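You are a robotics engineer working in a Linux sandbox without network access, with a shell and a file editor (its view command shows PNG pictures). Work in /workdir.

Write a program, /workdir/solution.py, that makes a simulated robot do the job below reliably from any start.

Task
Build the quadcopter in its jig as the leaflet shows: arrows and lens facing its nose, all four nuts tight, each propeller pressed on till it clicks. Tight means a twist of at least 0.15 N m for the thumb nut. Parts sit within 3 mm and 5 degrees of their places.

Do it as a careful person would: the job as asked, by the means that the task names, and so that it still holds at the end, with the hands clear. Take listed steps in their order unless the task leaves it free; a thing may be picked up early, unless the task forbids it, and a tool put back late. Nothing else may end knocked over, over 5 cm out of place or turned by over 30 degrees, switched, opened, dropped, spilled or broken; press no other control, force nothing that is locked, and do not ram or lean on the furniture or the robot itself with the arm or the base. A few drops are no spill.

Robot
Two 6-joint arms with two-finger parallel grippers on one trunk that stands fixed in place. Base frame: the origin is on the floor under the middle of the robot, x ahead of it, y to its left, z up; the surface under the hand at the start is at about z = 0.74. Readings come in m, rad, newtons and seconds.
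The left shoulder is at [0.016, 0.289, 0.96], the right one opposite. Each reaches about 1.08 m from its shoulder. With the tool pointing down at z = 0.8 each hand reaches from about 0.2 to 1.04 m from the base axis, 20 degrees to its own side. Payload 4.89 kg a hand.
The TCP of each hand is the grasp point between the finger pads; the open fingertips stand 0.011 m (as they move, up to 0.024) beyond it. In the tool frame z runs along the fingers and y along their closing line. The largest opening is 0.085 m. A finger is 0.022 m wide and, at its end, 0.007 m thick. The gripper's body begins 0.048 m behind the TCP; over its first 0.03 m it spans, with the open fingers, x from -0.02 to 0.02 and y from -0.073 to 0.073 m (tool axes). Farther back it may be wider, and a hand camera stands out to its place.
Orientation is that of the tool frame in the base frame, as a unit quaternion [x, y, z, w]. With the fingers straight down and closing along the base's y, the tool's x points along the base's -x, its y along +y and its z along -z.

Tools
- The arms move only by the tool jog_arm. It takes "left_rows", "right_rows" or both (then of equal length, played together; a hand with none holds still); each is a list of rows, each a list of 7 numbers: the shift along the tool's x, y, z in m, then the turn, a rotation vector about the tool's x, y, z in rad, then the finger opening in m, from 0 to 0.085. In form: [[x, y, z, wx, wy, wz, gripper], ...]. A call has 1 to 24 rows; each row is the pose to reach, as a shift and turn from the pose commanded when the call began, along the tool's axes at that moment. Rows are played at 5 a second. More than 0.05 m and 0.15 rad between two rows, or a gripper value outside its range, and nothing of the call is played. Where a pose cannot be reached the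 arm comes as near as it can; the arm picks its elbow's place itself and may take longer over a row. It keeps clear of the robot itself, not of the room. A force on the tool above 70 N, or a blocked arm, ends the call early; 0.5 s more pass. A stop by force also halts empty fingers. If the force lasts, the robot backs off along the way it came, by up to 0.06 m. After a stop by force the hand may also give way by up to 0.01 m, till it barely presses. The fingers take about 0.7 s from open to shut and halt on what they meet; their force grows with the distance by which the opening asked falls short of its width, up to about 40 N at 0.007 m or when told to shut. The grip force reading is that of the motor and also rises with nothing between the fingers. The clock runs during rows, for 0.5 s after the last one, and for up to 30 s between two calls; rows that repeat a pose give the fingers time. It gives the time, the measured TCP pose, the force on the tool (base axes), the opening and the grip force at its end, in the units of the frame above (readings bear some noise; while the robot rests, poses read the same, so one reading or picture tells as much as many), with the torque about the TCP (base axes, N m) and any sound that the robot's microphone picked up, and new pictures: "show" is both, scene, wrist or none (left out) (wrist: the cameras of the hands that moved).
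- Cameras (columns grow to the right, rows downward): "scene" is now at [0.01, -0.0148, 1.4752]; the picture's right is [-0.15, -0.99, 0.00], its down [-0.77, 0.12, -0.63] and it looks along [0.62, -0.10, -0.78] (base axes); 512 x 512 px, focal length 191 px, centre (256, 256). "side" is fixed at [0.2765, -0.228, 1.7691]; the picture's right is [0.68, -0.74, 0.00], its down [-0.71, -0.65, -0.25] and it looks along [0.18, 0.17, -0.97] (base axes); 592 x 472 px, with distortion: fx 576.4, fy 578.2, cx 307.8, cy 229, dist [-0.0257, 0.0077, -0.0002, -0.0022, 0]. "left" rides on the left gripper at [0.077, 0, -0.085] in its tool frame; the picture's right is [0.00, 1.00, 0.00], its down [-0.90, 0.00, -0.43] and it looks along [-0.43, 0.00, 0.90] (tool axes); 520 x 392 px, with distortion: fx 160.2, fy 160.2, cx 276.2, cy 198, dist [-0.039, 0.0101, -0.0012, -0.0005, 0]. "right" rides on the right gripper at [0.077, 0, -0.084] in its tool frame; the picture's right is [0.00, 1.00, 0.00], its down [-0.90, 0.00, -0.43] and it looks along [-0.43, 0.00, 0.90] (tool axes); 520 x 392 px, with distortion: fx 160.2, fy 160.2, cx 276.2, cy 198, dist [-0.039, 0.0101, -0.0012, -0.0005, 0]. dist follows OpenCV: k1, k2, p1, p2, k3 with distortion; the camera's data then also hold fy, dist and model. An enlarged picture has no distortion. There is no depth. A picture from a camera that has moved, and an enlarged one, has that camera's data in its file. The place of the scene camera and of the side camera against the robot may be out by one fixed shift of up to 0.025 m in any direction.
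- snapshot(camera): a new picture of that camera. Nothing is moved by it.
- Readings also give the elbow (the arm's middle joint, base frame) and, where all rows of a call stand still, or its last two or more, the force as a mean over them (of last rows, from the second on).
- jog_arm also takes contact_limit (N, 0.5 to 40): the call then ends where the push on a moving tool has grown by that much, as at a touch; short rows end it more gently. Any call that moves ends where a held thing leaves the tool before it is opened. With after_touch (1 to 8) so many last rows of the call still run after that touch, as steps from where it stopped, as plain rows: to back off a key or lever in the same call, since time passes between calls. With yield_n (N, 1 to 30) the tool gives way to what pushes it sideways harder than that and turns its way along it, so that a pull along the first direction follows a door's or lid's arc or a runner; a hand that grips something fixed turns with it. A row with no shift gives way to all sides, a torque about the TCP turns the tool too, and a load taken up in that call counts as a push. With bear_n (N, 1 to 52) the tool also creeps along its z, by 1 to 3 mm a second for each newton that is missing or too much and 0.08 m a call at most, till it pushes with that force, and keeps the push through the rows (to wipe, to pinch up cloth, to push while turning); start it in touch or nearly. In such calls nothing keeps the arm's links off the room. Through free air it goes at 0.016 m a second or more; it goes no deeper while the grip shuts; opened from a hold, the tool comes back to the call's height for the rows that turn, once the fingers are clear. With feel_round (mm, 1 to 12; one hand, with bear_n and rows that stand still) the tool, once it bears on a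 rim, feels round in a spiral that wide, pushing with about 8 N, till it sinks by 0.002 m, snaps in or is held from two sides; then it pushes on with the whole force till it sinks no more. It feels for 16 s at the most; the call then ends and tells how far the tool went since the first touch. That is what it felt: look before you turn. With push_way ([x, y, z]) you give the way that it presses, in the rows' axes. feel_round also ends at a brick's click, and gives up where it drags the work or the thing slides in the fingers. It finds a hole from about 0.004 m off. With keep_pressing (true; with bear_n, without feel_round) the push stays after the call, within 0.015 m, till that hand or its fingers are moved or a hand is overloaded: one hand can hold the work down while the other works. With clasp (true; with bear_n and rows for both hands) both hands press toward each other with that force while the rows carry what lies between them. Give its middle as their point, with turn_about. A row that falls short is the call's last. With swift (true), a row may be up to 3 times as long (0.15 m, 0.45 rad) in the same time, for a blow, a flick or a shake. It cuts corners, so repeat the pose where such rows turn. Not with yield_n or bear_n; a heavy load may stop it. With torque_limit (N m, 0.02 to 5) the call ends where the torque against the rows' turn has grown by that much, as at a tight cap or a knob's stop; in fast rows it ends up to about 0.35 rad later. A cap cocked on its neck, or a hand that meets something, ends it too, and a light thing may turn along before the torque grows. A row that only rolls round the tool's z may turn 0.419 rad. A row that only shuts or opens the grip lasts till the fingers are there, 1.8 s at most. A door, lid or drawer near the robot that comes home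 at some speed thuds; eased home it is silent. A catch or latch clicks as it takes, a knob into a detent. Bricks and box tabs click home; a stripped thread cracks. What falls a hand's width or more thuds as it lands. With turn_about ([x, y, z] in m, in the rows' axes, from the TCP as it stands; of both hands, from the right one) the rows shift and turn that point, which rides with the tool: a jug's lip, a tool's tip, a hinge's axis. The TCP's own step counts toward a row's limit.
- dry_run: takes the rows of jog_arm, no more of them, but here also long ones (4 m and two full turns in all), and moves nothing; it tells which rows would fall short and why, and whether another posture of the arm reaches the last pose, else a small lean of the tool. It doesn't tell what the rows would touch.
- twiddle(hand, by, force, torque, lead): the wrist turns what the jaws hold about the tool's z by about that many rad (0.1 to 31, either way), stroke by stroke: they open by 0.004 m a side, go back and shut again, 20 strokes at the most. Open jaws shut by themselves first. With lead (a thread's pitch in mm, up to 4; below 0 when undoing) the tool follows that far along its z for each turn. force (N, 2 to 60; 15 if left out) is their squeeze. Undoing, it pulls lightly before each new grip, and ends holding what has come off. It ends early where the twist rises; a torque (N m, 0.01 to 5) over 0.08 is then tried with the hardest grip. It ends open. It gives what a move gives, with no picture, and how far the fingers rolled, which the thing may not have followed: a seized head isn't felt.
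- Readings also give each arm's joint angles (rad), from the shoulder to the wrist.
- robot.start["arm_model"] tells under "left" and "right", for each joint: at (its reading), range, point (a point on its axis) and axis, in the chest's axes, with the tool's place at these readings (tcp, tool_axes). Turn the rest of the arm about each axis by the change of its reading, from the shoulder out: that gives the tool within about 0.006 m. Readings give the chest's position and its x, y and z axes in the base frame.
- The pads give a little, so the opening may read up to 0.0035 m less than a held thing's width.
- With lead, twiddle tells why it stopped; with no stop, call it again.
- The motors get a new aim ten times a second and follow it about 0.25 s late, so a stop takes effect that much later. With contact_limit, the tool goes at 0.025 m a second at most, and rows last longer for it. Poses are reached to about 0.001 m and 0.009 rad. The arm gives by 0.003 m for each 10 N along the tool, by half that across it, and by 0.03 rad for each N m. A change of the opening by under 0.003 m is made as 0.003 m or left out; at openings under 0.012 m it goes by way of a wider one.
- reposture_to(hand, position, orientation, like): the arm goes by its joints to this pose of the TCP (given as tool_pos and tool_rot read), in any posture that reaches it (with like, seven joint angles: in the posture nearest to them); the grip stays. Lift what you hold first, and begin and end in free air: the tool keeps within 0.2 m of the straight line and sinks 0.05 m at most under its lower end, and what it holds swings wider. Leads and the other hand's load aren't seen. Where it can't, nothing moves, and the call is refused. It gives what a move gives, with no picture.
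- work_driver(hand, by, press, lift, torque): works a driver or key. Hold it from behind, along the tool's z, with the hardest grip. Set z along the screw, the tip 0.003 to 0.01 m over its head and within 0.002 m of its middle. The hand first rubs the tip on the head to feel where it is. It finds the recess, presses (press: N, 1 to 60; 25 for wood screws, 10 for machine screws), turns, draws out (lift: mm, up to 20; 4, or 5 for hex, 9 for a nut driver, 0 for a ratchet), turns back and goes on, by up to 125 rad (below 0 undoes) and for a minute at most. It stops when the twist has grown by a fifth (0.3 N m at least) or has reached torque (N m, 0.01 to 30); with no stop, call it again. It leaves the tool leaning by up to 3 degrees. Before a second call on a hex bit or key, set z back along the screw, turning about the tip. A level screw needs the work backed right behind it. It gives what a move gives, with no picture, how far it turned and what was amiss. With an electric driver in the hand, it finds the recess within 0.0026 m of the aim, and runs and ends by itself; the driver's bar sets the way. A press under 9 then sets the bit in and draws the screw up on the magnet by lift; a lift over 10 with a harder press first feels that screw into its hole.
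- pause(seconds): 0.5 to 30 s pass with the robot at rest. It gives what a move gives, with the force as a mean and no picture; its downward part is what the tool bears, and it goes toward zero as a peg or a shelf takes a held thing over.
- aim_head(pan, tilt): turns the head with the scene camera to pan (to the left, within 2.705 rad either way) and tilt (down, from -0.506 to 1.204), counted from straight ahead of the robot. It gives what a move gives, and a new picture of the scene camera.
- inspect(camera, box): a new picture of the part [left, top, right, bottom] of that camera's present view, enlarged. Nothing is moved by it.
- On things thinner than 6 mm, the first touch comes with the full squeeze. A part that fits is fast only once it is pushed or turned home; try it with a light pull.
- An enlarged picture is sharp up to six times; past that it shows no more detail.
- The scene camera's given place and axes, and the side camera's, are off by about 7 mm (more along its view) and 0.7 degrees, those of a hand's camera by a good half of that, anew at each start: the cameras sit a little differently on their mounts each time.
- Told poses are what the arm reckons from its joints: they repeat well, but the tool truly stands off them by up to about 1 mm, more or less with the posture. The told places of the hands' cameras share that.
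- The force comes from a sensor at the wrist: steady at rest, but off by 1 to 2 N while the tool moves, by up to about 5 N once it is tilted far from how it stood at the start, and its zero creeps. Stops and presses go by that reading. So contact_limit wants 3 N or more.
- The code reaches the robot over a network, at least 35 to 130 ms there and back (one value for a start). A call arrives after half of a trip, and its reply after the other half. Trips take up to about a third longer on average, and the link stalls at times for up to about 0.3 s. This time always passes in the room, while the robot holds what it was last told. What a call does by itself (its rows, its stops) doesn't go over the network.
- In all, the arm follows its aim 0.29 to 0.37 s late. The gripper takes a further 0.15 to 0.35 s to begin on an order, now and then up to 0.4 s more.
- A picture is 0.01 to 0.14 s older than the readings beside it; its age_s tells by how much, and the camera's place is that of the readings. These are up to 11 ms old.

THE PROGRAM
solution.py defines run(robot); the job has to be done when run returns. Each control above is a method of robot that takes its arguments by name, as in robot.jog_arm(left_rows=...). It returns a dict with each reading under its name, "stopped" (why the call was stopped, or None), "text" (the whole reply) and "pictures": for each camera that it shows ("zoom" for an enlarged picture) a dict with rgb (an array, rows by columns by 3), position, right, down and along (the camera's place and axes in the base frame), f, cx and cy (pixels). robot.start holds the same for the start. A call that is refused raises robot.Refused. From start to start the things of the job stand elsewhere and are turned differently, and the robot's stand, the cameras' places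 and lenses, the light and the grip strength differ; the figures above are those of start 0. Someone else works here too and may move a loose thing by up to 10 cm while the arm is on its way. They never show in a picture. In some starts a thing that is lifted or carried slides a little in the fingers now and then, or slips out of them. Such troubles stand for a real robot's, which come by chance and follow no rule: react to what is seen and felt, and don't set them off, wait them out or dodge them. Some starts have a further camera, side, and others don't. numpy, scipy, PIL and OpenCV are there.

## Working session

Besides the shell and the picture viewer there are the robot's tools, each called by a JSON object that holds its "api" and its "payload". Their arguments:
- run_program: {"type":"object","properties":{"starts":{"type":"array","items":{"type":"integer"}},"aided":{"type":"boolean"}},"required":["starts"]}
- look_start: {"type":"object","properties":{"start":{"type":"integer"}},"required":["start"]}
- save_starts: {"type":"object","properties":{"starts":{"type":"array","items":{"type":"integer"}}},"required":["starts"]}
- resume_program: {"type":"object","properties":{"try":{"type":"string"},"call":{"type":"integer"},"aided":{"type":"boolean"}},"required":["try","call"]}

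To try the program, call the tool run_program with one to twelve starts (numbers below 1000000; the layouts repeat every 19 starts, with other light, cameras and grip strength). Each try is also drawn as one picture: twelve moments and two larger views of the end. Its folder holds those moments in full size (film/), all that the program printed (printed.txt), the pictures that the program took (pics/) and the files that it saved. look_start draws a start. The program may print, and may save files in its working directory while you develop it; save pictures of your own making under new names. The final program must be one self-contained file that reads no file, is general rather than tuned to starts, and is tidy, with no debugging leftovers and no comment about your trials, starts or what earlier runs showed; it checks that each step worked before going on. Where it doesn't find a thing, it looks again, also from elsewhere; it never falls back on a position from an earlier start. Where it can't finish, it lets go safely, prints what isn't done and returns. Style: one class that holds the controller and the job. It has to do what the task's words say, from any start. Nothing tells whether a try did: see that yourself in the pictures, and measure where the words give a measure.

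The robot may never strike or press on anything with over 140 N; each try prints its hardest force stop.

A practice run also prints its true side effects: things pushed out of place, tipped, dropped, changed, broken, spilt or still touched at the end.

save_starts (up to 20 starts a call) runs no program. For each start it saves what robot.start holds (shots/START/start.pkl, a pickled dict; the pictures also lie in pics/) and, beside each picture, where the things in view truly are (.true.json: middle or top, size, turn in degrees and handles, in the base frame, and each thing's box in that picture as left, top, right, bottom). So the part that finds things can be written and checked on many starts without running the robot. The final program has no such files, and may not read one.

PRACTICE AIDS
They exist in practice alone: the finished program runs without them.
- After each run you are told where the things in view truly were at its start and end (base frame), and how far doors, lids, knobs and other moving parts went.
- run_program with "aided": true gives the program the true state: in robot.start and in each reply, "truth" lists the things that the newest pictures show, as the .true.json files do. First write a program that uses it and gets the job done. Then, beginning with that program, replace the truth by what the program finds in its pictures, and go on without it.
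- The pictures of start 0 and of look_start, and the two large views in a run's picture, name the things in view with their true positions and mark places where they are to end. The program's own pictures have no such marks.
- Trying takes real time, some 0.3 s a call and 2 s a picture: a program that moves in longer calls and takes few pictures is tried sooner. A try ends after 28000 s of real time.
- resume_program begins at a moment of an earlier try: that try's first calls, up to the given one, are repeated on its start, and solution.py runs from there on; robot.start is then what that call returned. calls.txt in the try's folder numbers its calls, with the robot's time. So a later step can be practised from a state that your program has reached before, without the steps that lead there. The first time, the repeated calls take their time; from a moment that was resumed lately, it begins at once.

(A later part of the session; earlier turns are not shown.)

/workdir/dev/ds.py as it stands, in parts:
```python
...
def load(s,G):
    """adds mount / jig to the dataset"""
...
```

```bash
cd /workdir && cat solution.py && cat dev/base.py && cat dev/fing3.py; ls runs; ls runs/009_start20
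```

```text
"""Builds the trainer quadcopter in its jig, in the order of the leaflet.

Parts are found by colour, then measured by fitting small solid models to the
edges in enlarged hand-camera pictures. Lengths are metres, except in the
models of the parts, which are drawn in millimetres.
"""
import itertools

import cv2
import numpy as np
from scipy.spatial.transform import Rotation

MM = 1e-3
X, Y, Z = np.eye(3)
DOWN = np.diag([-1.0, 1.0, -1.0])


# ---------------------------------------------------------------- poses

def turn(vector):
    return Rotation.from_rotvec(vector).as_matrix()


def rotvec(matrix):
    return Rotation.from_matrix(matrix).as_rotvec()


def unit(vector):
    return vector / np.maximum(np.linalg.norm(vector, axis=-1, keepdims=True), 1e-12)


def angle_between(a, b):
    return float(np.arccos(np.clip(unit(a) @ unit(b), -1, 1)))


def wrap(angle):
    return (angle + np.pi) % (2 * np.pi) - np.pi


class Pose:
    """A rigid placement: position p and rotation matrix R."""

    def __init__(self, p=(0, 0, 0), R=None):
        self.p = np.array(p, float)
        self.R = np.eye(3) if R is None else np.array(R, float)

    def __matmul__(self, other):
        return Pose(self.p + self.R @ other.p, self.R @ other.R)

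    def __call__(self, points):
        return np.asarray(points, float) @ self.R.T + self.p

    def inv(self):
        return Pose(-self.R.T @ self.p, self.R.T)

    def shifted(self, shift):
        return Pose(self.p + shift, self.R)

    def nudged(self, step):
        """Shifted by step[:3] and turned about its own origin by step[3:]."""
        return Pose(self.p + step[:3], turn(step[3:]) @ self.R)

    def gap(self, other):
        """Distance and angle to another pose."""
        return np.linalg.norm(other.p - self.p), np.linalg.norm(rotvec(other.R @ self.R.T))

    @property
    def yaw(self):
        return float(np.arctan2(self.R[1, 0], self.R[0, 0]))


def upright(p, yaw=0.0):
    return Pose(p, turn(Z * yaw))


def pointing_down(p, yaw=0.0):
    return Pose(p, turn(Z * yaw) @ DOWN)


# ---------------------------------------------------------------- solid models

def circle(radius, x=0.0, y=0.0, sides=24):
    a = np.arange(sides) * 2 * np.pi / sides
    radius = radius * 2 / (1 + np.cos(np.pi / sides))
    return np.stack([x + radius * np.cos(a), y + radius * np.sin(a)], 1)


def oblong(length, width, x=0.0, y=0.0, corner=0.0):
    points = []
    for k, (sx, sy) in enumerate([(1, 1), (-1, 1), (-1, -1), (1, -1)]):
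        a = (k + np.linspace(0, 1, 4 if corner else 1)) * np.pi / 2
        points.append(np.stack([x + sx * (length / 2 - corner) + corner * np.cos(a),
                                y + sy * (width / 2 - corner) + corner * np.sin(a)], 1))
    return np.concatenate(points)


def arrow(tail, neck, tip, shaft, head):
    half = [(tail, -shaft / 2), (neck, -shaft / 2), (neck, -head / 2)]
    return np.array(half + [(tip, 0)] + [(x, -y) for x, y in half[::-1]], float)


class Solid:
    """A convex prism or frustum between two heights. With z0 == z1 it is a flat mark."""

    def __init__(self, outline, z0, z1, paint, top=None, place=None, edges="tsb"):
        place = place or Pose()
        top = outline if top is None else top
        self.low = place(np.c_[outline, np.full(len(outline), z0)] * MM)
        self.high = place(np.c_[top, np.full(len(top), z1)] * MM)
        self.axis = place.R[:, 2]
        self.paint, self.edges, self.flat = paint, edges, z0 == z1
        self.corners = self.high if self.flat else np.concatenate([self.low, self.high])
        if not self.flat:
            self.sides = unit(np.cross(np.roll(self.low, -1, 0) - self.low, self.high - self.low))
            self.normals = np.concatenate([self.sides, [self.axis, -self.axis]])
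            self.levels = np.einsum("ij,ij->i", self.normals, np.concatenate([self.low, self.high[:1], self.low[:1]]))

    def segments(self):
        """Start, end and the normals of the two faces that meet, for each edge."""
        up = np.tile(self.axis, (len(self.high), 1))
        if self.flat:
            return [(self.high, np.roll(self.high, -1, 0), up, up)]
        rings = {"t": (self.high, np.roll(self.high, -1, 0), up, self.sides),
                 "b": (self.low, np.roll(self.low, -1, 0), -up, self.sides),
                 "s": (self.low, self.high, np.roll(self.sides, 1, 0), self.sides)}
        return [rings[key] for key in self.edges]

    def hides(self, points, eye):
        """Which points have this solid between them and the eye."""
        start = points @ self.normals.T - self.levels + 0.08 * MM
        rate = (eye - points) @ self.normals.T
        rate = np.where(np.abs(rate) < 1e-9, 1e-9, rate)
        cut = -start / rate
        enter = np.maximum(np.where(rate < 0, cut, 0).max(1), 0)
        return enter < np.where(rate > 0, cut, 1).min(1)


class Model:
    """A set of solids, with sample points along the edges that a picture may show."""

    def __init__(self, solids, spacing=1.0):
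        self.solids = solids
        self.bodies = [s for s in solids if not s.flat]
        self.corners = np.concatenate([s.corners for s in solids])
        rows = []
        for index, solid in enumerate(solids):
            for a, b, n1, n2 in solid.segments():
                counts = np.maximum(1, np.round(np.linalg.norm(b - a, axis=1) / (spacing * MM) + 0.013)).astype(int)
                edge = np.repeat(np.arange(len(a)), counts)
                along = np.concatenate([(np.arange(n) + 0.5) / n for n in counts])[:, None]
                rows.append((a[edge] + along * (b - a)[edge], unit(b - a)[edge], n1[edge], n2[edge],
                             np.full(len(edge), index)))
        self.points, self.tangents, self.n1, self.n2, self.owner = (np.concatenate(c) for c in zip(*rows))
        bend = np.einsum("ij,ij->i", self.n1, self.n2)
        self.sharp = (bend < 0.75) | np.array([s.flat for s in solids])[self.owner]

    def hidden(self, points, eye):
        covered = np.zeros(len(points), bool)
        for solid in self.bodies:
            covered |= solid.hides(points, eye)
        return covered

    def visible(self, eye):
        """Indices of the edge samples seen from a point in the model's frame."""
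        sight = unit(eye - self.points)
        a, b = np.einsum("ij,ij->i", sight, self.n1), np.einsum("ij,ij->i", sight, self.n2)
        seen = np.flatnonzero(np.where(self.sharp, np.maximum(a, b) > 0.1, a * b < 0))
        return seen[~self.hidden(self.points[seen], eye)]


# ---------------------------------------------------------------- pictures

class View:
    """An undistorted picture with the pose of its camera (x right, y down, z along)."""

    def __init__(self, picture, mount=None):
        axes = np.stack([picture["right"], picture["down"], picture["along"]], 1)
        self.told = Pose(picture["position"], Rotation.from_matrix(axes).as_matrix())
        self.camera = self.told @ (mount or Pose())
        self.f = float(picture["f"])
        self.centre = np.array([picture["cx"], picture["cy"]], float) - 0.5
        self.rgb = np.asarray(picture["rgb"])
        self.size = np.array(self.rgb.shape[1::-1])
        self.tone = cv2.GaussianBlur(np.sqrt(self.rgb.astype(np.float32) / 255), (0, 0), 0.9)
        self.blockers = []

    def pixels(self, points):
        local = (np.asarray(points) - self.camera.p) @ self.camera.R
        return self.f * local[..., :2] / np.maximum(local[..., 2:], 1e-3) + self.centre

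    def rays(self, pixels):
        flat = (np.asarray(pixels, float) - self.centre) / self.f
        return unit(np.concatenate([flat, np.ones_like(flat[..., :1])], -1) @ self.camera.R.T)

    def on_level(self, pixels, height):
        rays = self.rays(pixels)
        return self.camera.p + rays * ((height - self.camera.p[2]) / rays[..., 2:])

    def scale(self, point):
        """Pixels to a metre at that point."""
        return self.f / ((point - self.camera.p) @ self.camera.R[:, 2])

    def inside(self, pixels, margin=0):
        return np.all((pixels >= margin) & (pixels <= self.size - 1 - margin), -1)

    def blocked(self, points):
        covered = np.zeros(len(points), bool)
        for model, pose in self.blockers:
            back = pose.inv()
            covered |= model.hidden(back(points), back(self.camera.p))
        return covered


def sample(image, pixels):
    pixels = pixels.astype(np.float32)
    return cv2.remap(image, pixels[..., 0], pixels[..., 1], cv2.INTER_LINEAR, borderMode=cv2.BORDER_REPLICATE)


class EdgeSearch:
    """The strength of the picture's edges across each visible edge sample of a model."""

    def __init__(self, view, model, pose, reach):
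        self.view = view
        index = model.visible(pose.inv()(view.camera.p))
        points = pose(model.points[index])
        keep = view.inside(view.pixels(points), 3) & ~view.blocked(points)
        self.index, self.points = index[keep], points[keep]
        self.count = len(self.index)
        if not self.count:
            return
        self.pixels = view.pixels(self.points)
        along = unit(view.pixels(self.points + 1e-4 * model.tangents[self.index] @ pose.R.T) - self.pixels)
        self.across = along[:, ::-1] * [1, -1]
        self.gain = np.stack([np.einsum("ij,ij->i", view.pixels(self.points + 1e-5 * e) - self.pixels, self.across)
                              for e in (X, Y, Z)], 1) / 1e-5
        self.scale = view.scale(pose.p)
        half = int(np.ceil(reach * self.scale)) + 2
        steps = np.arange(-half - 1, half + 2)
        line = self.pixels[:, None] + steps[None, :, None] * self.across[:, None]
        profile = sum(sample(view.tone, line + k * along[:, None]) for k in (-1.5, 0, 1.5)) / 3
        slope = np.linalg.norm(profile[:, 2:] - profile[:, :-2], axis=2)
        before, here, after = slope[:, :-2], slope[:, 1:-1], slope[:, 2:]
        self.offsets = steps[2:-2] + np.clip((after - before) / (2 * np.maximum(2 * here - before - after, 1e-6)), -0.5, 0.5)
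        noise = max(0.012, 1.5 * float(np.median(slope)))
        self.peaks = np.where((here >= before) & (here > after), here ** 2 / (here ** 2 + (2 * noise) ** 2), 0)
        self.pull = self.peaks * np.sqrt(here)

    def match(self, expected, spread):
        """The likeliest edge near each expected offset: its offset and its weight."""
        spread = max(spread * self.scale, 0.8)
        near = np.exp(-0.5 * ((self.offsets - expected[:, None]) / spread) ** 2)
        best = np.arange(self.count), np.argmax(self.pull * near, 1)
        return self.offsets[best], self.peaks[best] * near[best]

    def pose_jacobian(self, origin):
        return np.c_[self.gain, np.cross(self.points - origin, self.gain)]


def fit_pose(model, pose, views, spreads, prior=None):
    """Slides a model onto the pictures' edges. Returns the pose and the share of edges that are met.

    The prior is a pose and a 6 x 6 information matrix for the step away from it.
    """
    anchor, stiffness = prior or (pose, np.diag([1 / 0.005 ** 2] * 3 + [1 / 0.2 ** 2] * 3))
    support = 0.0
    for spread in np.array(spreads) * MM:
        searches = [s for s in (EdgeSearch(v, model, pose, 2.5 * spread) for v in views) if s.count]
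        if not searches:
            return pose, 0.0
        jacobians = [s.pose_jacobian(pose.p) for s in searches]
        away = np.r_[pose.p - anchor.p, rotvec(pose.R @ anchor.R.T)]
        step = np.zeros(6)
        for _ in range(4):
            A, b, met = stiffness.copy(), -stiffness @ away, 0.0
            for search, J in zip(searches, jacobians):
                offset, weight = search.match(J @ step, spread)
                A += J.T @ (J * weight[:, None]) / 4
                b += J.T @ (offset * weight) / 4
                met += weight.sum()
            step = np.linalg.solve(A, b)
        pose = pose.nudged(step)
        support = met / sum(s.count for s in searches)
    return pose, support


def firmness(shift, twist, axes=np.eye(3)):
    """Information matrix from the leeway along and about three axes."""
    info = np.zeros((6, 6))
    info[:3, :3] = axes @ np.diag(1 / (np.ones(3) * shift) ** 2) @ axes.T
    info[3:, 3:] = axes @ np.diag(1 / (np.ones(3) * twist) ** 2) @ axes.T
    return info


# ---------------------------------------------------------------- the kit

CORNERS = [(1, 1), (1, -1), (-1, -1), (-1, 1)]


def frame_model():
    solids = [Solid(oblong(91.9, 91.9, corner=3), -3, 0, "dark", edges="t"),
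              Solid(arrow(25.4, 32.9, 40.7, 5, 13.3), 0, 0, "white"),
              Solid(oblong(14.7, 15.7, -42, corner=0.8), 0, 7.6, "amber", edges="t"),
              Solid(oblong(22.2, 30, 55.05), 0, 8, "grey", edges="t"),
              Solid(oblong(18.6, 26.4, 55.05), 8, 8, "dark")]
    for k in range(4):
        quarter = upright([0, 0, 0], k * np.pi / 2)
        solids += [Solid(circle(2.5, 27, 27, 16), 0, 42.3, "steel", place=quarter, edges="s"),
                   Solid(circle(1.5, 27, 27, 16), 43.3, 43.3, "steel", place=quarter),
                   Solid(circle(1.5, 15.25, 15.25, 12), 0, 21, "steel", place=quarter, edges="s"),
                   Solid(circle(11, 91.95, 91.95), -13.5, -0.2, "grey", place=quarter, edges="t")]
        solids += [Solid(oblong(3.8, 9.9, 48.4, y), -13.5, -0.6, "grey", place=quarter, edges="t") for y in (24, -24)]
    return Model(solids, 1.5)


def board_model(width, block, height, paint):
    k = block / 22
    solids = [Solid(oblong(width, width, corner=2.5), 7.1, 8.7, paint),
              Solid(oblong(block - 0.4, block - 0.4, corner=0.5), 8.7, height, paint, edges="t"),
              Solid(arrow(-8.95 * k, -0.1, 8.95 * k, 5.85 * k, 15.3 * k), height, height, "white")]
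    for sx, sy in CORNERS:
        solids += [Solid(circle(1.9, 15.25 * sx, 15.25 * sy, 12), 8.7, 8.7, "dark"),
                   Solid(circle(3.2, 15.25 * sx, 15.25 * sy, 12), 0, 7.1, "leg", edges="sb")]
    return Model(solids)


def camera_model():
    forward = Pose([0, 0, 17 * MM], turn(Y * np.pi / 2))
    return Model([Solid(oblong(17.8, 23.7, corner=1), 0.2, 25.8, "yellow"),
                  Solid(circle(7), 8.9, 17.9, "black", top=circle(6.5), place=forward)])


def plate_model():
    return Model([Solid(oblong(72, 72, corner=6), 0, 3.1, "dark", edges="t"),
                  Solid(oblong(17.85, 17.85, corner=1), 3.1, 11, "pale", edges="tb"),
                  Solid(oblong(12.9, 12.9), 11, 11, "pale")]
                 + [Solid(circle(2.9, 27 * sx, 27 * sy, 16), 3.1, 3.1, "dark") for sx, sy in CORNERS])


def sleeve_model():
    below = Pose([0, 0, 25 * MM], turn(X * np.pi))
    return Model([Solid(circle(6.5), 0.2, 24.8, "red")]
                 + [Solid(circle(2.9), 24.8, 24.8, "red", place=end) for end in (Pose(), below)])


def nut_model():
    return Model([Solid(circle(9.6), 4, 14, "brass"), Solid(circle(6.4), 0, 4, "brass", edges="sb"),
                  Solid(circle(2.75), 14, 14, "hole"),
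                  Solid(circle(2.75), 0, 0, "hole", place=Pose(R=turn(X * np.pi)))])


def arm_model():
    return Model([Solid(oblong(88, 16, 36, corner=1.5), 0, 6, "dark", edges="tb"),
                  Solid(circle(3.1, sides=16), 6, 6, "dark"),
                  Solid(circle(15, 91.7), 0, 6, "dark", edges="sb"),
                  Solid(circle(14, 91.7), 11.3, 23.6, "steel"),
                  Solid(circle(14, 91.7), 23.6, 25.6, "steel", top=circle(11.9, 91.7), edges=""),
                  Solid(circle(2.5, 91.7, 0, 16), 25.6, 32, "steel", edges="sb"),
                  Solid(circle(1.5, 91.7, 0, 12), 33, 33, "steel"),
                  Solid(oblong(9, 16.3, 49.8), 0, 7.8, "white", edges="t")], 1.5)


def hub_model(paint):
    return Model([Solid(circle(7.5), 0, 13, paint, edges="sb"),
                  Solid(circle(7.5), 13, 16, paint, top=circle(6), edges="ts")])
import pickle
MOUNT={'right':Pose(np.array([2.14,3.63,-0.17])*MM,turn(np.array([0.03,0.6,-1.97])*MM)),'left':Pose(np.array([-1.86,1.0,1.04])*MM,turn(np.array([-1.3,1.59,6.7])*MM))}
JIG={'right':upright([.50967,-.11974,.76806],-0.003),'left':upright([.51014,-.11957,.76683])}
def tipreach(w): return float(np.interp(w,[0,.013,.02,.03,.04,.06,.085],[.0232,.0238,.0237,.0232,.022,.0186,.0106]))
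class P:
    def __init__(s,robot):
        s.robot=robot;s.st=dict(robot.start);s.log=[]
        s.aim={h:s.tool(h) for h in('left','right')}
        s.open={h:min(.085,s.st[h+'_gripper_width']) for h in('left','right')}
    def tool(s,h): return Pose(s.st[h+'_tool_pos'],Rotation.from_quat(s.st[h+'_tool_rot']).as_matrix())
    def call(s,name,**k):
        r=getattr(s.robot,name)(**k);s.st.update(r);s.last=r
        extra=[l for l in r['text'].split('\n') if not l.startswith(('left','right','time','chest','head'))]
        if name!='inspect' and extra: print('   #',' | '.join(extra)[:400])
        return r
    def go(s,h,goal=None,opening=None,step=.04,hold=0,**k):
        if opening is not None: s.open[h]=opening
        goal=goal or s.aim[h]
        while True:
            a=s.aim[h];d=a.R.T@(goal.p-a.p);w=rotvec(a.R.T@goal.R)
            n=int(max(1,np.ceil(np.linalg.norm(d)/step),np.ceil(np.linalg.norm(w)/.14)));m=min(n,24-hold)
            rows=[[*map(float,d*i/n),*map(float,w*i/n),s.open[h]] for i in range(1,m+1)]
            r=s.call('jog_arm',**{h+'_rows':rows+[rows[-1]]*hold},**k)
            s.aim[h]=a@Pose(d*m/n,turn(w*m/n))
            if r['stopped']:
                u=unit(goal.p-a.p);s.aim[h]=Pose(a.p+u*((s.tool(h).p-a.p)@u),s.aim[h].R);return r
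            if m==n: return r
    def settle(s,h,goal):
        s.go(h,goal,hold=1)
        for i in range(3):
            t=s.tool(h);e=goal.p-t.p;w=rotvec(goal.R@t.R.T)
            d=np.where(abs(e)>.00058,np.round(e/MM)*MM,0);dw=np.where(abs(w)>.0055,w,0)
            if not d.any() and not dw.any(): break
            s.go(h,s.aim[h].nudged(np.r_[d,dw]))
        t=s.tool(h);s.bias=s.aim[h].p-goal.p
        return (goal.p-t.p)*1e3
    def look(s,h,Pt,half,tag=''):
        c=s.tool(h)@Pose([.077,0,-.085],np.array([[0,1,0],[-.9026,0,-.4306],[-.4306,0,.9026]]).T)
        l=c.inv()(Pt);u=160.2*l[:2]/l[2]+[276.2,198];k=max(33,half*160.2/l[2])
        box=[max(0,u[0]-k*1.3),max(0,u[1]-k),min(520,u[0]+k*1.3),min(392,u[1]+k)]
        z=s.call('inspect',camera=h,box=[int(b) for b in box])['pictures']['zoom']
        s.log.append(dict(tag=tag,pic=z,hand=h,pos=s.tool(h).p,rot=s.tool(h).R,width=s.st[h+'_gripper_width']))
        return View(z,MOUNT[h])
    def say(s,h,tag):
        r=s.st;print(tag,'p',r[h+'_tool_pos'],'F',r[h+'_force'],'T',r[h+'_torque'],'w',r[h+'_gripper_width'],r[h+'_gripper_force'])
    def over(s,h,goal,z=.87):
        a=s.aim[h]
        if a.p[2]<z: s.go(h,Pose([*a.p[:2],z],a.R))
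        ya=Pose(R=a.R@DOWN).yaw;yb=Pose(R=goal.R@DOWN).yaw
        if abs(ya-yb)>3: s.go(h,pointing_down([*((a.p+goal.p)/2)[:2],z],(ya+yb)/2))
        s.go(h,Pose([*goal.p[:2],max(z,goal.p[2])],goal.R))
    def fetch(s,h,model,pose,grip,width,half,tag,measure=True,opening=None):
        """grip: tool pose in the part's frame"""
        g=pose@grip
        s.over(h,g,.87);s.go(h,g.shifted(Z*.04),opening=opening or width+.012,hold=2)
        v=s.look(h,pose(model.corners.mean(0)),half,tag)
        if measure:
            p2,sup=fit_pose(model,pose,[v],(3,2,1,.5,.3),(pose,firmness([.003,.003,.0003],[.002,.002,.02])))
            print(tag,'fit',np.round((p2.p-pose.p)*1e3,2),round(sup,2));pose=p2
        g=pose@grip
        s.go(h,g.shifted(Z*.003));s.settle(h,g)
        s.go(h,opening=max(0,width-.008),hold=1);s.say(h,tag+' gripped')
        held=s.tool(h).inv()@pose
        held.p[1]=0
        s.go(h,s.aim[h].shifted(Z*.03),step=.01)
        return held
    def inhand(s,h,model,held,half,tag):
        t=s.tool(h);pose=t@held
        v=s.look(h,pose(model.corners.mean(0)),half,tag)
        w=s.st[h+'_gripper_width']*1e3;tip=tipreach(w*MM)*1e3
        v.blockers=[(Model([Solid(oblong(23,20,0,sg*(w/2+9.5)),-50,tip+.5,'') for sg in(1,-1)],50),t)]
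        p2,sup=fit_pose(model,pose,[v],(1.5,1,.5,.3,.2),(pose,firmness([.001,.001,.001],[.02,.05,.02],t.R)))
        h2=t.inv()@p2
        print(tag,'inhand',np.round(h2.p*1e3,2),'d',np.round((h2.p-held.p)*1e3,2),np.round(np.degrees(rotvec(h2.R@held.R.T)),2),round(sup,2))
        return h2
    def put(s,h,model,held,target,entry,half,tag,width,release=True,limit=8):
        g=target@held.inv()
        s.over(h,g.shifted(Z*(entry+.02)),.87)
        s.go(h,g.shifted(Z*(entry+.004)),hold=2)
        h2=s.inhand(h,model,held,half,tag)
        held=Pose(h2.p,held.R)
        g=target@held.inv()
        print(' err',np.round(s.settle(h,g.shifted(Z*(entry+.003))),2))
        r=s.go(h,s.aim[h].shifted(-Z*(entry+.005)),step=.004,contact_limit=limit)
        s.say(h,tag+' down, above seat %.1f'%((s.tool(h).p[2]-g.p[2])*1e3))
        if release:
            s.go(h,opening=width+.008,hold=1);s.go(h,s.aim[h].shifted(Z*.04),step=.015,hold=1)
            s.look(h,target(model.corners.mean(0)),half,tag+' after')
        return g
def G(x,z,yaw=0): return pointing_down([x*MM,0,z*MM+.0237],yaw)
def run(robot):
    s=P(robot)
    try: job(s)
    finally: pickle.dump(s.log,open('log.pkl','wb'))
def job(s):
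    s.go('right',pointing_down([.45,-.5,1.0]))
    m=arm_model()
    for i,(sx,sy) in enumerate(CORNERS):
        pose=upright([.402+.052*i,.18,.762],-np.pi/2)
        held=s.fetch('left',m,pose,G(33,-2),.016,.05,'arm%d'%i)
        s.put('left',m,held,JIG['left']@upright([.027*sx,.027*sy,0],np.arctan2(sy,sx)),.0433,.045,'arm%d'%i,.016)
    s.over('left',pointing_down([.45,.35,.95]),.9)
    for tag,m,pose,z,w in(('esc',board_model(41,22,15,'g'),upright([.4064,-.2614,.755],np.radians(16.5)),0,.022),('fc',board_model(38,20,17,'b'),upright([.6337,-.19,.7546],np.radians(128)),.0087,.02)):
        held=s.fetch('right',m,pose,G(0,9.7,0 if tag=='esc' else -np.pi/2),w,.028,tag)
        s.put('right',m,held,JIG['right']@upright([0,0,z]),.023-z,.028,tag,w)
    m=camera_model()
    held=s.fetch('right',m,upright([.69165,-.39094,.7405],np.radians(141.7)),G(0,12,np.pi),.024,.02,'cam')
    s.put('right',m,held,JIG['right']@upright([.055,0,0]),.008,.02,'cam',.024)
    s.over('right',pointing_down([.45,-.5,.95]),.9)
    m=sleeve_model()
    for i,p in enumerate([[.4943,-.0397,.7538],[.683,.072,.74],[.685,.001,.74],[.694,.16,.74]]):
        sx,sy=CORNERS[i];a=np.arctan2(sy,sx) if sx>0 else np.arctan2(-sy,-sx)
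        held=s.fetch('left',m,upright(p),G(0,14),.013,.02,'sl%d'%i)
        s.put('left',m,held,JIG['left']@upright([.027*sx,.027*sy,.006],a),.0373,.02,'sl%d'%i,.013)
    s.over('left',pointing_down([.45,.35,.95]),.9)
    m=plate_model()
    held=s.fetch('right',m,upright([.6045,-.3997,.7628]),G(0,4),.018,.045,'top')
    s.put('right',m,held,JIG['right']@upright([0,0,.031]),.0123,.045,'top',.018)
    s.look('right',JIG['right'].p,.08,'all')
def run(robot):
    s=P(robot);global MOUNT
    MOUNT={'left':Pose(),'right':Pose()}
    T=robot.start['truth']
    tp=[t for t in T if t['name']=='top plate'][0]['centre'];J=np.array([tp[0]-.095,tp[1]+.28,.7675])
    park={'left':pointing_down([.4,.5,1.02]),'right':pointing_down([.4,-.5,1.02])}
    for h in park: s.go(h,park[h])
    r=s.call('aim_head',pan=0.0,tilt=0.95);s.log.append(dict(tag='head',pic=r['pictures']['scene']))
    def stand(P,dist,lean,yaw):
        R=turn(Z*yaw);cam=np.array(P)+R@[-dist*np.sin(lean),0,dist*np.cos(lean)]
        return pointing_down(cam+R@[.077,0,-.085],yaw)
    rng=np.random.default_rng(int(tp[0]*1e4))
    out=open('dry.txt','w')
    for h,sg in(('right',-1),('left',1)):
        for dx,dy in((-.09,.3),(.14,.3),(.14 if sg>0 else -.09,0)):
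            c=J+[dx,sg*dy,-.015];s.go(h,stand(c,.29,.2,0),hold=1,opening=.085);s.look(h,c,.135,'tile')
        for yaw,d,ln in((0,.3,0),(-1.5,.17,.35),(0,.19,.1),(1.5,.2,.3)):
            c=J+[.005,0,.01];s.go(h,stand(c,d,ln,yaw),hold=1,opening=.03);s.look(h,c,.12 if d>.25 else .062,'jig')
        s.look(h,s.tool(h)([0,0,.012]),.022,'fingers')
        for t in T:
            c=np.array(t['centre'])
            if (c[1]>J[1]/2)!=(sg>0): continue
            if t['name'] in('motor arm','push-on propeller') and abs(c[0]-J[0]+.11)>.02: continue
            half={'motor arm':.06,'push-on propeller':.065,'top plate':.055}.get(t['name'],.035)
            s.go(h,stand(c,.19,0,0),hold=1,opening=.04);s.look(h,c,half,'A '+t['name']);s.log[-1]['truth']=t
            yaw=rng.uniform(-1.2,1.2)
            s.go(h,pointing_down([c[0],c[1],c[2]+.085],yaw),hold=1);s.look(h,c,half*.8,'B '+t['name']);s.log[-1]['truth']=t
        s.go(h,Pose(s.aim[h].p*[1,1,0]+[0,0,.93],s.aim[h].R))
        for rows in([[0,0,0.01,0,0,0,.04]],[[0,0,0,0,0,2.5,.04],[0,0,0,0,0,4,.04]],[[.3,0,0.1,0,0,0,.04],[-.9,0,0.1,0,0,0,.04]]):
            try: r=robot.dry_run(**{h+'_rows':rows});print({k:v for k,v in r.items() if k!='pictures'},file=out)
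            except robot.Refused as e: print('refused',e,file=out)
        s.go(h,park[h])
    out.close()
    pickle.dump(dict(log=s.log,J=J,T=T),open('data.pkl','wb'))
import numpy as np, cv2, pickle
from scipy.spatial.transform import Rotation as Rot
DOWN=np.array([[-1.,0,0],[0,1,0],[0,0,-1]])
def rz(a): return Rot.from_rotvec([0,0,a]).as_matrix()
def rv(v): return Rot.from_rotvec(v).as_matrix()
def down(yaw=0.): return rz(yaw)@DOWN
class Dev:
    def __init__(s,robot):
        s.robot=robot; s.st=dict(robot.start); s.grip={h:min(0.085,robot.start[h+'_gripper_width']) for h in('left','right')}
        s.log=[]
    def call(s,name,**k):
        r=getattr(s.robot,name)(**k); s.st.update(r); s.last=r; return r
    def pos(s,h): return np.array(s.st[h+'_tool_pos'])
    def rot(s,h): return Rot.from_quat(s.st[h+'_tool_rot']).as_matrix()
    def move(s,h,p=None,R=None,grip=None,step=0.04,astep=0.14,hold=0,**k):
        if grip is not None: s.grip[h]=grip
        p0,R0=s.pos(h),s.rot(h)
        p=p0 if p is None else np.array(p,float); R=R0 if R is None else R
        while True:
            p0,R0=s.pos(h),s.rot(h)
            d=R0.T@(p-p0); w=Rot.from_matrix(R0.T@R).as_rotvec()
            n=int(max(1,np.ceil(np.linalg.norm(d)/step),np.ceil(np.linalg.norm(w)/astep)))
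            rows=[[*(d*i/n),*(w*i/n),s.grip[h]] for i in range(1,min(n,24-hold)+1)]
            rows+=[rows[-1]]*hold
            r=s.call('jog_arm',**{h+'_rows':[[float(x) for x in q] for q in rows]},**k)
            if n<=24-hold or r['stopped']: return r
    def shift(s,h,d,w=(0,0,0),grip=None,n=1,hold=0,**k):
        if grip is not None: s.grip[h]=grip
        R0=s.rot(h); d=R0.T@np.array(d,float); w=R0.T@np.array(w,float)
        rows=[[*(d*i/n),*(w*i/n),s.grip[h]] for i in range(1,n+1)]
        rows+=[rows[-1]]*hold
        return s.call('jog_arm',**{h+'_rows':[[float(x) for x in q] for q in rows]},**k)
    def cam(s,h):
        R=s.rot(h);p=s.pos(h)
        return dict(position=p+R@[0.077,0,-0.085],right=R@[0,1,0],down=R@[-.9026,0,-.4306],along=R@[-.4306,0,.9026],f=160.2,cx=276.2,cy=198.)
    def px(s,c,P):
        P=np.array(P)-c['position'];return np.array([c['f']*(P@c['right'])/(P@c['along'])+c['cx'],c['f']*(P@c['down'])/(P@c['along'])+c['cy']])
    def zoom(s,h,P,half,tag=''):
        c=s.cam(h);u=s.px(c,P);z=(np.array(P)-c['position'])@c['along'];k=max(33,half*c['f']/z)
        box=[max(0,u[0]-k*1.3),max(0,u[1]-k),min(520,u[0]+k*1.3),min(392,u[1]+k)]
        r=s.call('inspect',camera=h,box=[int(b) for b in box]); z=r['pictures']['zoom']
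        s.log.append(dict(tag=tag,pic=z,hand=h,pos=s.pos(h),rot=s.rot(h),width=s.st[h+'_gripper_width'],joints=s.st[h+'_joint angles']))
        return z
    def say(s,h,tag=''):
        r=s.st
        print(tag,'t',r['time_s'],'p',r[h+'_tool_pos'],'q',r[h+'_tool_rot'],'F',r[h+'_force'],'T',r[h+'_torque'],'w',r[h+'_gripper_width'],r[h+'_gripper_force'],'stop',s.last.get('stopped'))
    def dump(s): pickle.dump(s.log,open('log.pkl','wb'))
from cal9 import *
from meas import fitall,overlay
C=pickle.load(open('/workdir/dev/cal9.pkl','rb'))
def build(tip=22,front=11,back=-11,t=7,top=-15,w=30):
    return Model([Solid(oblong(front-back,t,(front+back)/2,sg*(w/2+t/2)),top,tip,'',edges='tsb') for sg in(1,-1)],0.73)
R=[];ims=[]
import io,contextlib
for s in (20,22,23,25,26,27,30,31,32,34,36,37):
  D=pickle.load(open(f'/workdir/runs/009_start{s}/data.pkl','rb'))
  for h in('right','left'):
    e=[e for e in D['log'] if e['tag']=='fingers' and e['hand']==h][0]
    mp,mR,jp,jR=C[s,h];v=View(e['pic'],Pose(mp,mR));v.told=v.camera.shifted(Z*(.7675-jp[2]))
    tool=Pose(e['pos'],e['rot']);g=dict(pose=tool,hand=h,views=[v])
    with contextlib.redirect_stdout(io.StringIO()):
        par=fitall([g],build,dict(tip=21,front=11,back=-11,t=7,top=-15.5,w=e['width']*1e3),['tip','top','w','t'],{h:Pose()},ps=3,poseprior=[.0003,1e-6,1e-6]+[1e-5]*3,sched=(1.5,1,.6,.4,.3,.2))
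    R.append([par[k] for k in('tip','top','w','t')]+[e['width']*1e3])
    if len(ims)<4: ims.append(overlay(v,build(**par),g['pose'],.5))
R=np.array(R);print(R[:,0],R[:,1],R[:,2]-R[:,4],R.mean(0),R.std(0),sep="\n")
save('/workdir/view/m.png',montage(ims,2))
002_start0
003_start0
004_start0
005_start0
005_start1
006_start0
007_start0
008_start0
008_start1
008_start2
008_start3
009_start20
009_start22
009_start23
009_start25
009_start26
009_start27
009_start30
009_start31
009_start32
009_start34
009_start36
009_start37
calls.txt
data.pkl
dry.txt
film
film.png
pics
printed.txt
solution.py
```

```bash
cd /workdir && cat runs/007_start0/printed.txt | cut -c1-420 | head -60; cat runs/009_start20/dry.txt | cut -c1-400 | head -3; python -c "
import pickle
s=pickle.load(open('shots/0/start.pkl','rb'))
print(s.keys()); print({k:(v if k!='rgb' else v.shape) for k,v in s['pictures']['left'].items()}); print(s['arm_model']['left'])
"
```

```text
[ 0.55722362 -0.23941659  0.766     ]
nut0 fit [ 0.51 -0.49  0.08] 0.6
nut0 gripped p [0.5578, -0.2401, 0.7829] F [-0.2, -0.6, -0.4] T [0.06, -0.01, -0.01] w 0.0195 39.1
nut0 inhand [ 0.15  0.58 28.12] d [ 0.14  0.58 -0.21] [-0.02  1.49 -0.13] 0.6
 err [ 0.29  0.16 -0.12]
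   # stopped in row 3 (right hand): the force on the tool changed by as much as was asked; the commanded pose now lies on the row's line, as far along as the tool got
nut0 down, above seat -1.8 p [0.5365, -0.1476, 0.8344] F [0.3, -0.4, -0.4] T [0.04, 0.05, -0.01] w 0.0195 39.7
   # fingers rolled: 14.992 | strokes: 6
tw z 37.5 t 385 p [0.5374, -0.1473, 0.8337] F [-0.4, -0.7, -0.6] T [0.09, -0.03, -0.02] w 0.0294 0.0
[0.938, 0.346, -0.002, 0.0] None
   # fingers rolled: 14.992 | strokes: 6
tw z 36.8 t 447 p [0.5378, -0.1482, 0.833] F [0.5, -0.1, -1.1] T [0.02, 0.09, -0.01] w 0.0294 0.1
[0.763, 0.647, -0.007, -0.004] None
   # fingers rolled: 7.819 | strokes: 5 | stopped: the twist at the wrist rose to the torque asked for
tw z 36.4 t 492 p [0.5375, -0.1476, 0.8326] F [0.1, -0.1, -0.9] T [0.0, 0.02, -0.01] w 0.0291 0.1
[-0.23, 0.973, 0.001, -0.013] the twist at the wrist rose to the torque asked for
[ 0.51354225 -0.33181466  0.766     ]
nut1 fit [ 0.16  0.83 -0.02] 0.18
nut1 gripped p [0.5152, -0.3334, 0.7859] F [-6.3, -15.8, 41.4] T [-0.63, 0.32, -0.05] w 0.0131 8.1
nut1 inhand [ 1.83 -1.69 31.88] d [ 0.29 -1.69  0.49] [-0.52  0.34 -0.04] 0.18
 err [-0.14 -0.06 -0.08]
nut1 down, above seat -1.6 p [0.4845, -0.1447, 0.8383] F [0.3, -0.9, 0.2] T [0.13, 0.05, 0.0] w 0.0112 0.1
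   # fingers rolled: 0.0 | strokes: 0 | stopped: the jaws are shut, and hold nothing
tw z 38.4 t 519 p [0.4844, -0.1447, 0.8383] F [0.1, -1.0, 0.4] T [0.13, 0.03, 0.01] w 0.0 31.0
[0.002, 1.0, -0.004, 0.002] the jaws are shut, and hold nothing
prop0 fit [ 0.14  0.19 -0.05] 0.49
prop0 gripped p [0.3918, -0.3753, 0.7882] F [-0.2, 0.2, -0.3] T [-0.02, 0.0, 0.01] w 0.0147 24.4
prop0 inhand [-0.66  0.12 25.45] d [-0.8   0.12  0.  ] [-0.42 -1.31  0.  ] 0.49
 err [ 0.14 -0.14 -0.09]
   # stopped in row 4 (right hand): the force on the tool changed by as much as was asked; the commanded pose now lies on the row's line, as far along as the tool got
prop0 down, above seat 5.0 p [0.6008, -0.2116, 0.8241] F [0.6, -0.4, 0.0] T [-0.01, -0.02, 0.02] w 0.0147 24.5
   # stopped in row 4 (right hand): the force on the tool changed by as much as was asked; the commanded pose now lies on the row's line, as far along as the tool got
press z 4.0 p [0.6013, -0.2115, 0.8231] F [-0.4, 0.2, -0.5] T [-0.03, -0.04, -0.01] w 0.0147 24.3
press z 0.1 p [0.6012, -0.2112, 0.8192] F [-1.8, -1.9, 18.0] T [-0.02, -0.03, 0.01] w 0.0147 24.4
press z -4.3 p [0.6016, -0.2111, 0.8148] F [-6.5, -2.8, 37.6] T [-0.18, 0.13, -0.01] w 0.0147 24.4
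relaxed z -2.8 p [0.6016, -0.2109, 0.8163] F [-0.4, -2.7, 2.9] T [-0.07, 0.01, 0.0] w 0.0147 24.1
prop1 fit [ 0.33 -0.05 -0.08] 0.46
prop1 gripped p [0.4322, -0.3751, 0.7883] F [0.1, 0.1, -0.1] T [-0.02, 0.03, 0.02] w 0.0147 30.4
prop1 inhand [-1.39  0.59 25.48] d [-1.01  0.59 -0.1 ] [-0.44 -0.66  0.15] 0.55
 err [0.13 0.55 0.04]
   # stopped in row 4 (right hand): the force on the tool changed by as much as was asked; the commanded pose now lies on the row's line, as far along as the tool got
prop1 down, above seat 6.3 p [0.417, -0.2134, 0.8254] F [0.8, 0.1, 0.7] T [-0.04, -0.1, 0.01] w 0.0147 30.1
   # stopped in row 4 (right hand): the force on the tool changed by as much as was asked; the commanded pose now lies on the row's line, as far along as the tool got
press z 5.2 p [0.4175, -0.2134, 0.8243] F [2.3, 0.0, 0.2] T [0.11, -0.15, 0.01] w 0.0147 30.2
press z 0.3 p [0.4174, -0.2133, 0.8194] F [0.1, 0.7, 18.9] T [0.02, 0.08, 0.0] w 0.0147 30.7
   # stops so far: 1, the hardest at 70 N | stopped in row 6 (right hand): the force on the tool passed its limit at 70 N (the readings are from after the stop); the commanded pose is now the measured one
press z -3.0 p [0.4167, -0.2132, 0.8161] F [-3.4, -0.8, 6.2] T [0.09, 0.06, 0.0] w 0.0147 30.4
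   # stops so far: 1, the hardest at 70 N
relaxed z -3.0 p [0.4168, -0.2131, 0.8161] F [-3.4, -3.2, 8.3] T [-0.08, 0.15, 0.04] w 0.0147 30.9
   # heard: snap | stops so far: 1, the hardest at 70 N
   # stops so far: 1, the hardest at 70 N
   # stops so far: 1, the hardest at 70 N
   # stops so far: 1, the hardest at 70 N
   # stops so far: 1, the hardest at 70 N
{'stopped': None, 'text': 'every row is in reach', 'every row is in reach': '', 'truth': [{'name': 'motor arm', 'centre': [0.352, 0.231, 0.778], 'size': [0.115, 0.03, 0.033], 'yaw': -90.0, 'tilt': 0, 'foot_top_z': [0.762, 0.795]}, {'name': 'spacer sleeve', 'centre': [0.292, 0.239, 0.752], 'size': [0.013, 0.013, 0.025], 'yaw': 44.0, 'tilt': 0, 'foot_top_z': [0.74, 0.765]}, {'name': 'motor arm', 'ce
{'stopped': None, 'text': 'right hand would fall short: row 1, 2 (row 1: joint 6 at its end (1 is at the shoulder); short by 0.001 m and 0.663 rad; another posture of the arm reaches the last pose)', 'right hand would fall short': 'row 1, 2 (row 1: joint 6 at its end (1 is at the shoulder); short by 0.001 m and 0.663 rad; another posture of the arm reaches the last pose)', 'truth': [{'name': 'moto
{'stopped': None, 'text': 'right hand would fall short: row 2 (row 2: joint 3 at its end (1 is at the shoulder); short by 0.005 m and 0.0 rad; no clear posture reaches the last pose from here; it does with the tool turned by [-0.209, -0.489, 0.0] rad about the base axes)', 'right hand would fall short': 'row 2 (row 2: joint 3 at its end (1 is at the shoulder); short by 0.005 m and 0.0 rad; no clea
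dict_keys(['stopped', 'text', 'time_s', 'left_tool_pos', 'left_tool_rot', 'left_force', 'left_torque', 'left_gripper_width', 'left_gripper_force', 'left_joint angles', 'left_elbow', 'right_tool_pos', 'right_tool_rot', 'right_force', 'right_torque', 'right_gripper_width', 'right_gripper_force', 'right_joint angles', 'right_elbow', 'chest position', 'chest axes', 'head pan, tilt', 'pictures', 'arm_model'])
{'position': array([0.4719, 0.1152, 1.1784]), 'right': array([-1.e-04,  1.e+00,  1.e-03]), 'down': array([ 9.026e-01, -3.000e-04,  4.306e-01]), 'along': array([ 4.306e-01,  9.000e-04, -9.026e-01]), 'f': 160.2, 'cx': 276.2, 'cy': 198.0, 'fy': 160.2, 'dist': array([-0.039 ,  0.0101, -0.0012, -0.0005,  0.    ]), 'model': 'radial', 'age_s': 0.052, 'rgb': (392, 520, 3)}
{'at': [0.32306, 0.16668, 0.0, 1.51512, 1.6818, 1.5701, 0.32289], 'range': [[-2.96706, 2.96706], [-1.65806, 1.95477], [0.0, 0.0], [0.03491, 2.86234], [-1.15192, 4.76475], [-2.96706, 2.96706], [-3.05433, 3.05433]], 'point': [[0.06, 0.42, 0.0], [0.0162, 0.2891, 0.0], [0.0162, 0.2891, 0.0], [0.1246, 0.391, 0.4191], [0.4941, 0.2673, 0.3757], [0.4538, 0.1469, 0.3757], [0.5486, 0.1151, 0.2757]], 'axis': [[0.0, 0.0, -1.0], [0.3174, 0.9483, 0.0], [0.0, 0.0, 0.0], [0.3174, 0.9483, 0.0], [-0.3174, -0.9483, 0.0], [0.9483, -0.3174, 0.0], [0.0002, 0.0006, 1.0]], 'slides': [False, False, False, False, False, False, False], 'tcp': [0.5485, 0.115, 0.1336], 'tool_axes': [[-1.0, 0.0002, 0.0002], [0.0002, 1.0, -0.0006], [-0.0002, -0.0006, -1.0]]}
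```

View /workdir/start0/pics/000_side.png

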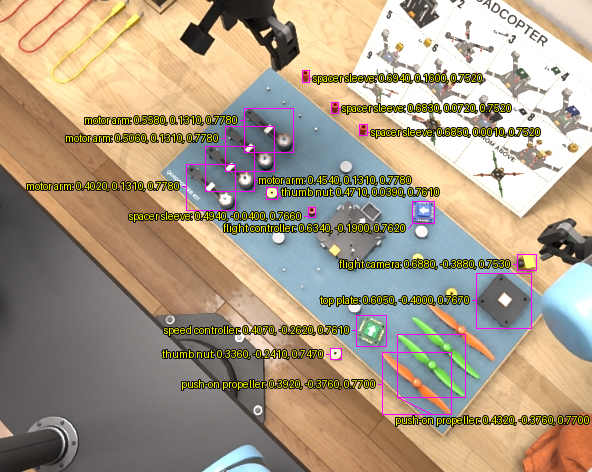

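```bash
cd /workdir && cat dev/v9.py dev/util.py | head -60; python dev/v9.py 22 head,tile,jig,fingers 0.5 6; python - <<'E'
import sys;sys.path.insert(0,'/workdir/dev')
import pickle,glob,json,numpy as np
for s in range(19):
    T={}
    for f in glob.glob(f'/workdir/shots/{s}/pics/*.true.json'):
        j=json.load(open(f))
        j=j if isinstance(j,list) else j.get('things',j)
        for t in j: T[(t['name'],tuple(t['centre']))]=t
    tp=[t for t in T.values() if t['name']=='top plate']
    if not tp: print(s,'no plate');continue
    J=np.array(tp[0]['centre'][:2])+[-.095,.28]
    print(s,np.round(J,3),[(t['name'].split()[-1][:3],int(1000*(t['centre'][0]-J[0])),int(1000*(t['centre'][1]-J[1]))) for t in T.values() if t['name'] not in('motor arm','push-on propeller','top plate')])
E
```

```text
import sys;sys.path.insert(0,'/workdir/dev')
from util import *
s=sys.argv[1];pre=sys.argv[2].split(',')
D=pickle.load(open(f'/workdir/runs/009_start{s}/data.pkl','rb'))
L=[(i,e) for i,e in enumerate(D['log']) if any(e['tag'].startswith(p) for p in pre)]
sc=float(sys.argv[3]) if len(sys.argv)>3 else 1
ims=[cv2.resize(e['pic']['rgb'] if e['tag']=='head' else e['pic']['rgb'][::-1,::-1],None,fx=sc,fy=sc,interpolation=cv2.INTER_AREA) for i,e in L]
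print([e['pic']['rgb'].shape for i,e in L][:3])
save('/workdir/view/m.png',montage(ims,int(sys.argv[4]) if len(sys.argv)>4 else 3,[f"{i} {e['tag']}" for i,e in L]))
import numpy as np, cv2, json, pickle, glob, os
def load_pic(base):
    d=json.load(open(base+'.json'))
    d={k:(np.array(v) if isinstance(v,list) else v) for k,v in d.items()}
    d['rgb']=cv2.imread(base+'.png')[:,:,::-1].copy()
    return d
def project(p,P):
    P=np.asarray(P,float)-p['position']
    x=P@p['right'];y=P@p['down'];z=P@p['along']
    x=x/z;y=y/z
    if 'dist' in p:
        k1,k2,p1,p2,k3=p['dist'];r2=x*x+y*y
        a=1+k1*r2+k2*r2**2+k3*r2**3
        x,y=x*a+2*p1*x*y+p2*(r2+2*x*x),y*a+p1*(r2+2*y*y)+2*p2*x*y
    return np.stack([p['f']*x+p['cx'],p.get('fy',p['f'])*y+p['cy']],-1)
def rect(p,x0,x1,y0,y1,z,res):
    xs=np.arange(x1,x0,-res);ys=np.arange(y1,y0,-res)
    X,Y=np.meshgrid(xs,ys,indexing='ij')
    uv=project(p,np.stack([X,Y,np.full_like(X,z)],-1)).astype(np.float32)
    return cv2.remap(p['rgb'],uv[...,0]-.5,uv[...,1]-.5,cv2.INTER_CUBIC)
def save(name,im): cv2.imwrite(name,np.ascontiguousarray(im[:,:,::-1]))
def montage(ims,cols,labels=None):
    h=max(i.shape[0] for i in ims);w=max(i.shape[1] for i in ims)
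    rows=(len(ims)+cols-1)//cols
    M=np.zeros((rows*h,cols*w,3),np.uint8)
    for k,i in enumerate(ims):
        r,c=divmod(k,cols);M[r*h:r*h+i.shape[0],c*w:c*w+i.shape[1]]=i
        if labels is not None:
            cv2.putText(M,str(labels[k]),(c*w+3,r*h+14),0,0.5,(0,0,0),3);cv2.putText(M,str(labels[k]),(c*w+3,r*h+14),0,0.5,(255,255,0),1)
    return M
def truth(s):
    names={}
    for f in glob.glob(f'/workdir/shots/{s}/pics/*.true.json'):
        for t in json.load(open(f))['things']:
            names[(t['name'],tuple(t['centre']))]=t
    return list(names.values())
[(512, 512, 3), (392, 520, 3), (392, 520, 3)]
0 [ 0.51 -0.12] [('sle', -16, 79), ('sle', 183, 280), ('sle', 175, 121), ('sle', 173, 192), ('con', -103, -142), ('con', 124, -70), ('cam', 177, -268), ('nut', -174, -121), ('nut', -39, 159)]
1 [ 0.46 -0.02] [('sle', -168, 258), ('sle', 129, 163), ('sle', 92, 7), ('sle', 144, -121), ('con', 70, -375), ('con', 146, -54), ('cam', 211, 75), ('nut', -170, -259), ('nut', -81, 50)]
2 [0.51 0.03] [('sle', 76, 374), ('sle', 175, 238), ('sle', 166, 0), ('sle', 150, 161), ('con', 56, -96), ('con', 166, -145), ('cam', 113, 34), ('nut', -153, 306), ('nut', -170, -120)]
3 [ 0.51 -0.07] [('sle', 52, 356), ('sle', 173, 270), ('sle', 89, -39), ('sle', 164, -103), ('con', 71, -200), ('con', 186, -286), ('cam', 93, 128), ('nut', -73, -111), ('nut', -138, -106)]
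4 [ 0.46 -0.12] [('sle', 141, 368), ('sle', 150, 98), ('sle', 112, 123), ('sle', 169, -138), ('con', 39, -135), ('con', 152, -65), ('cam', 204, 275), ('nut', -81, -45), ('nut', -103, 122)]
5 [ 0.46 -0.07] [('sle', 32, 75), ('sle', 133, -4), ('sle', 163, 308), ('sle', 147, 93), ('con', 46, -128), ('con', 200, -247), ('cam', 135, -108), ('nut', -63, 129), ('nut', -94, -28)]
6 [ 0.51 -0.02] [('sle', -167, 170), ('sle', 92, 146), ('sle', 129, 261), ('sle', 81, 285), ('con', -129, -138), ('con', 135, 38), ('cam', 149, -83), ('nut', -184, 34), ('nut', 41, 161)]
7 [0.46 0.03] [('sle', -21, 330), ('sle', 144, 234), ('sle', 80, 113), ('sle', 141, 172), ('con', -57, -99), ('con', 183, -296), ('cam', 179, -33), ('nut', -79, 29), ('nut', -4, 165)]
8 [ 0.56 -0.02] [('sle', 170, 345), ('sle', 161, -68), ('sle', 84, -75), ('sle', 181, 258), ('con', -15, -99), ('con', 195, -274), ('cam', 112, 135), ('nut', 60, 76), ('nut', -192, 125)]
9 [ 0.51 -0.07] [('sle', -83, 158), ('sle', 108, 151), ('sle', 121, 119), ('sle', 105, -118), ('con', -4, -94), ('con', 159, -150), ('cam', 169, -72), ('nut', -107, -136), ('nut', -173, 261)]
10 [ 0.51 -0.07] [('sle', -152, 144), ('sle', 81, 156), ('sle', 172, 78), ('sle', 88, 39), ('con', 62, -136), ('con', 134, -72), ('cam', 113, 93), ('nut', -17, 122), ('nut', 73, -74)]
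11 [0.51 0.03] [('sle', -153, 209), ('sle', 134, 117), ('sle', 131, 298), ('sle', 172, 41), ('con', -50, 121), ('con', 143, -145), ('cam', 191, -64), ('nut', 30, -147), ('nut', -177, -228)]
12 [ 0.41 -0.12] [('sle', 167, 303), ('sle', 139, 97), ('sle', 166, 64), ('sle', 90, 162), ('con', 30, -127), ('con', 166, -180), ('cam', 119, -65), ('nut', -127, 150), ('nut', -164, -191)]
13 [ 0.51 -0.12] [('sle', 27, 167), ('sle', 174, 302), ('sle', 170, 97), ('sle', 169, 30), ('con', -34, -103), ('con', 160, -45), ('cam', 80, 138), ('nut', 78, -128), ('nut', -167, -145)]
14 [0.46 0.03] [('sle', 121, 331), ('sle', 80, 121), ('sle', 167, 307), ('sle', 143, 230), ('con', -27, 95), ('con', 178, -250), ('cam', 124, -54), ('nut', -181, -119), ('nut', 37, -167)]
15 [0.51 0.03] [('sle', -40, 168), ('sle', 170, 307), ('sle', 177, -72), ('sle', 154, 141), ('con', 67, -370), ('con', 153, -123), ('cam', 103, -139), ('nut', -175, 249), ('nut', -154, 179)]
16 [ 0.41 -0.02] [('sle', 10, 371), ('sle', 132, 100), ('sle', 180, 185), ('sle', 82, 65), ('con', -64, -128), ('con', 155, -135), ('cam', 110, -71), ('nut', -97, 115), ('nut', -183, 46)]
17 [0.46 0.08] [('sle', 148, 331), ('sle', 171, 61), ('sle', 136, 136), ('sle', 210, 244), ('con', 28, -126), ('con', 152, -6), ('cam', 209, -128), ('nut', -172, 90), ('nut', -166, -162)]
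18 [ 0.46 -0.02] [('sle', 96, 358), ('sle', 169, 111), ('sle', 114, 74), ('sle', 162, 73), ('con', -129, -13), ('con', 101, 130), ('cam', 176, -7), ('nut', -167, -269), ('nut', -74, -109)]
```

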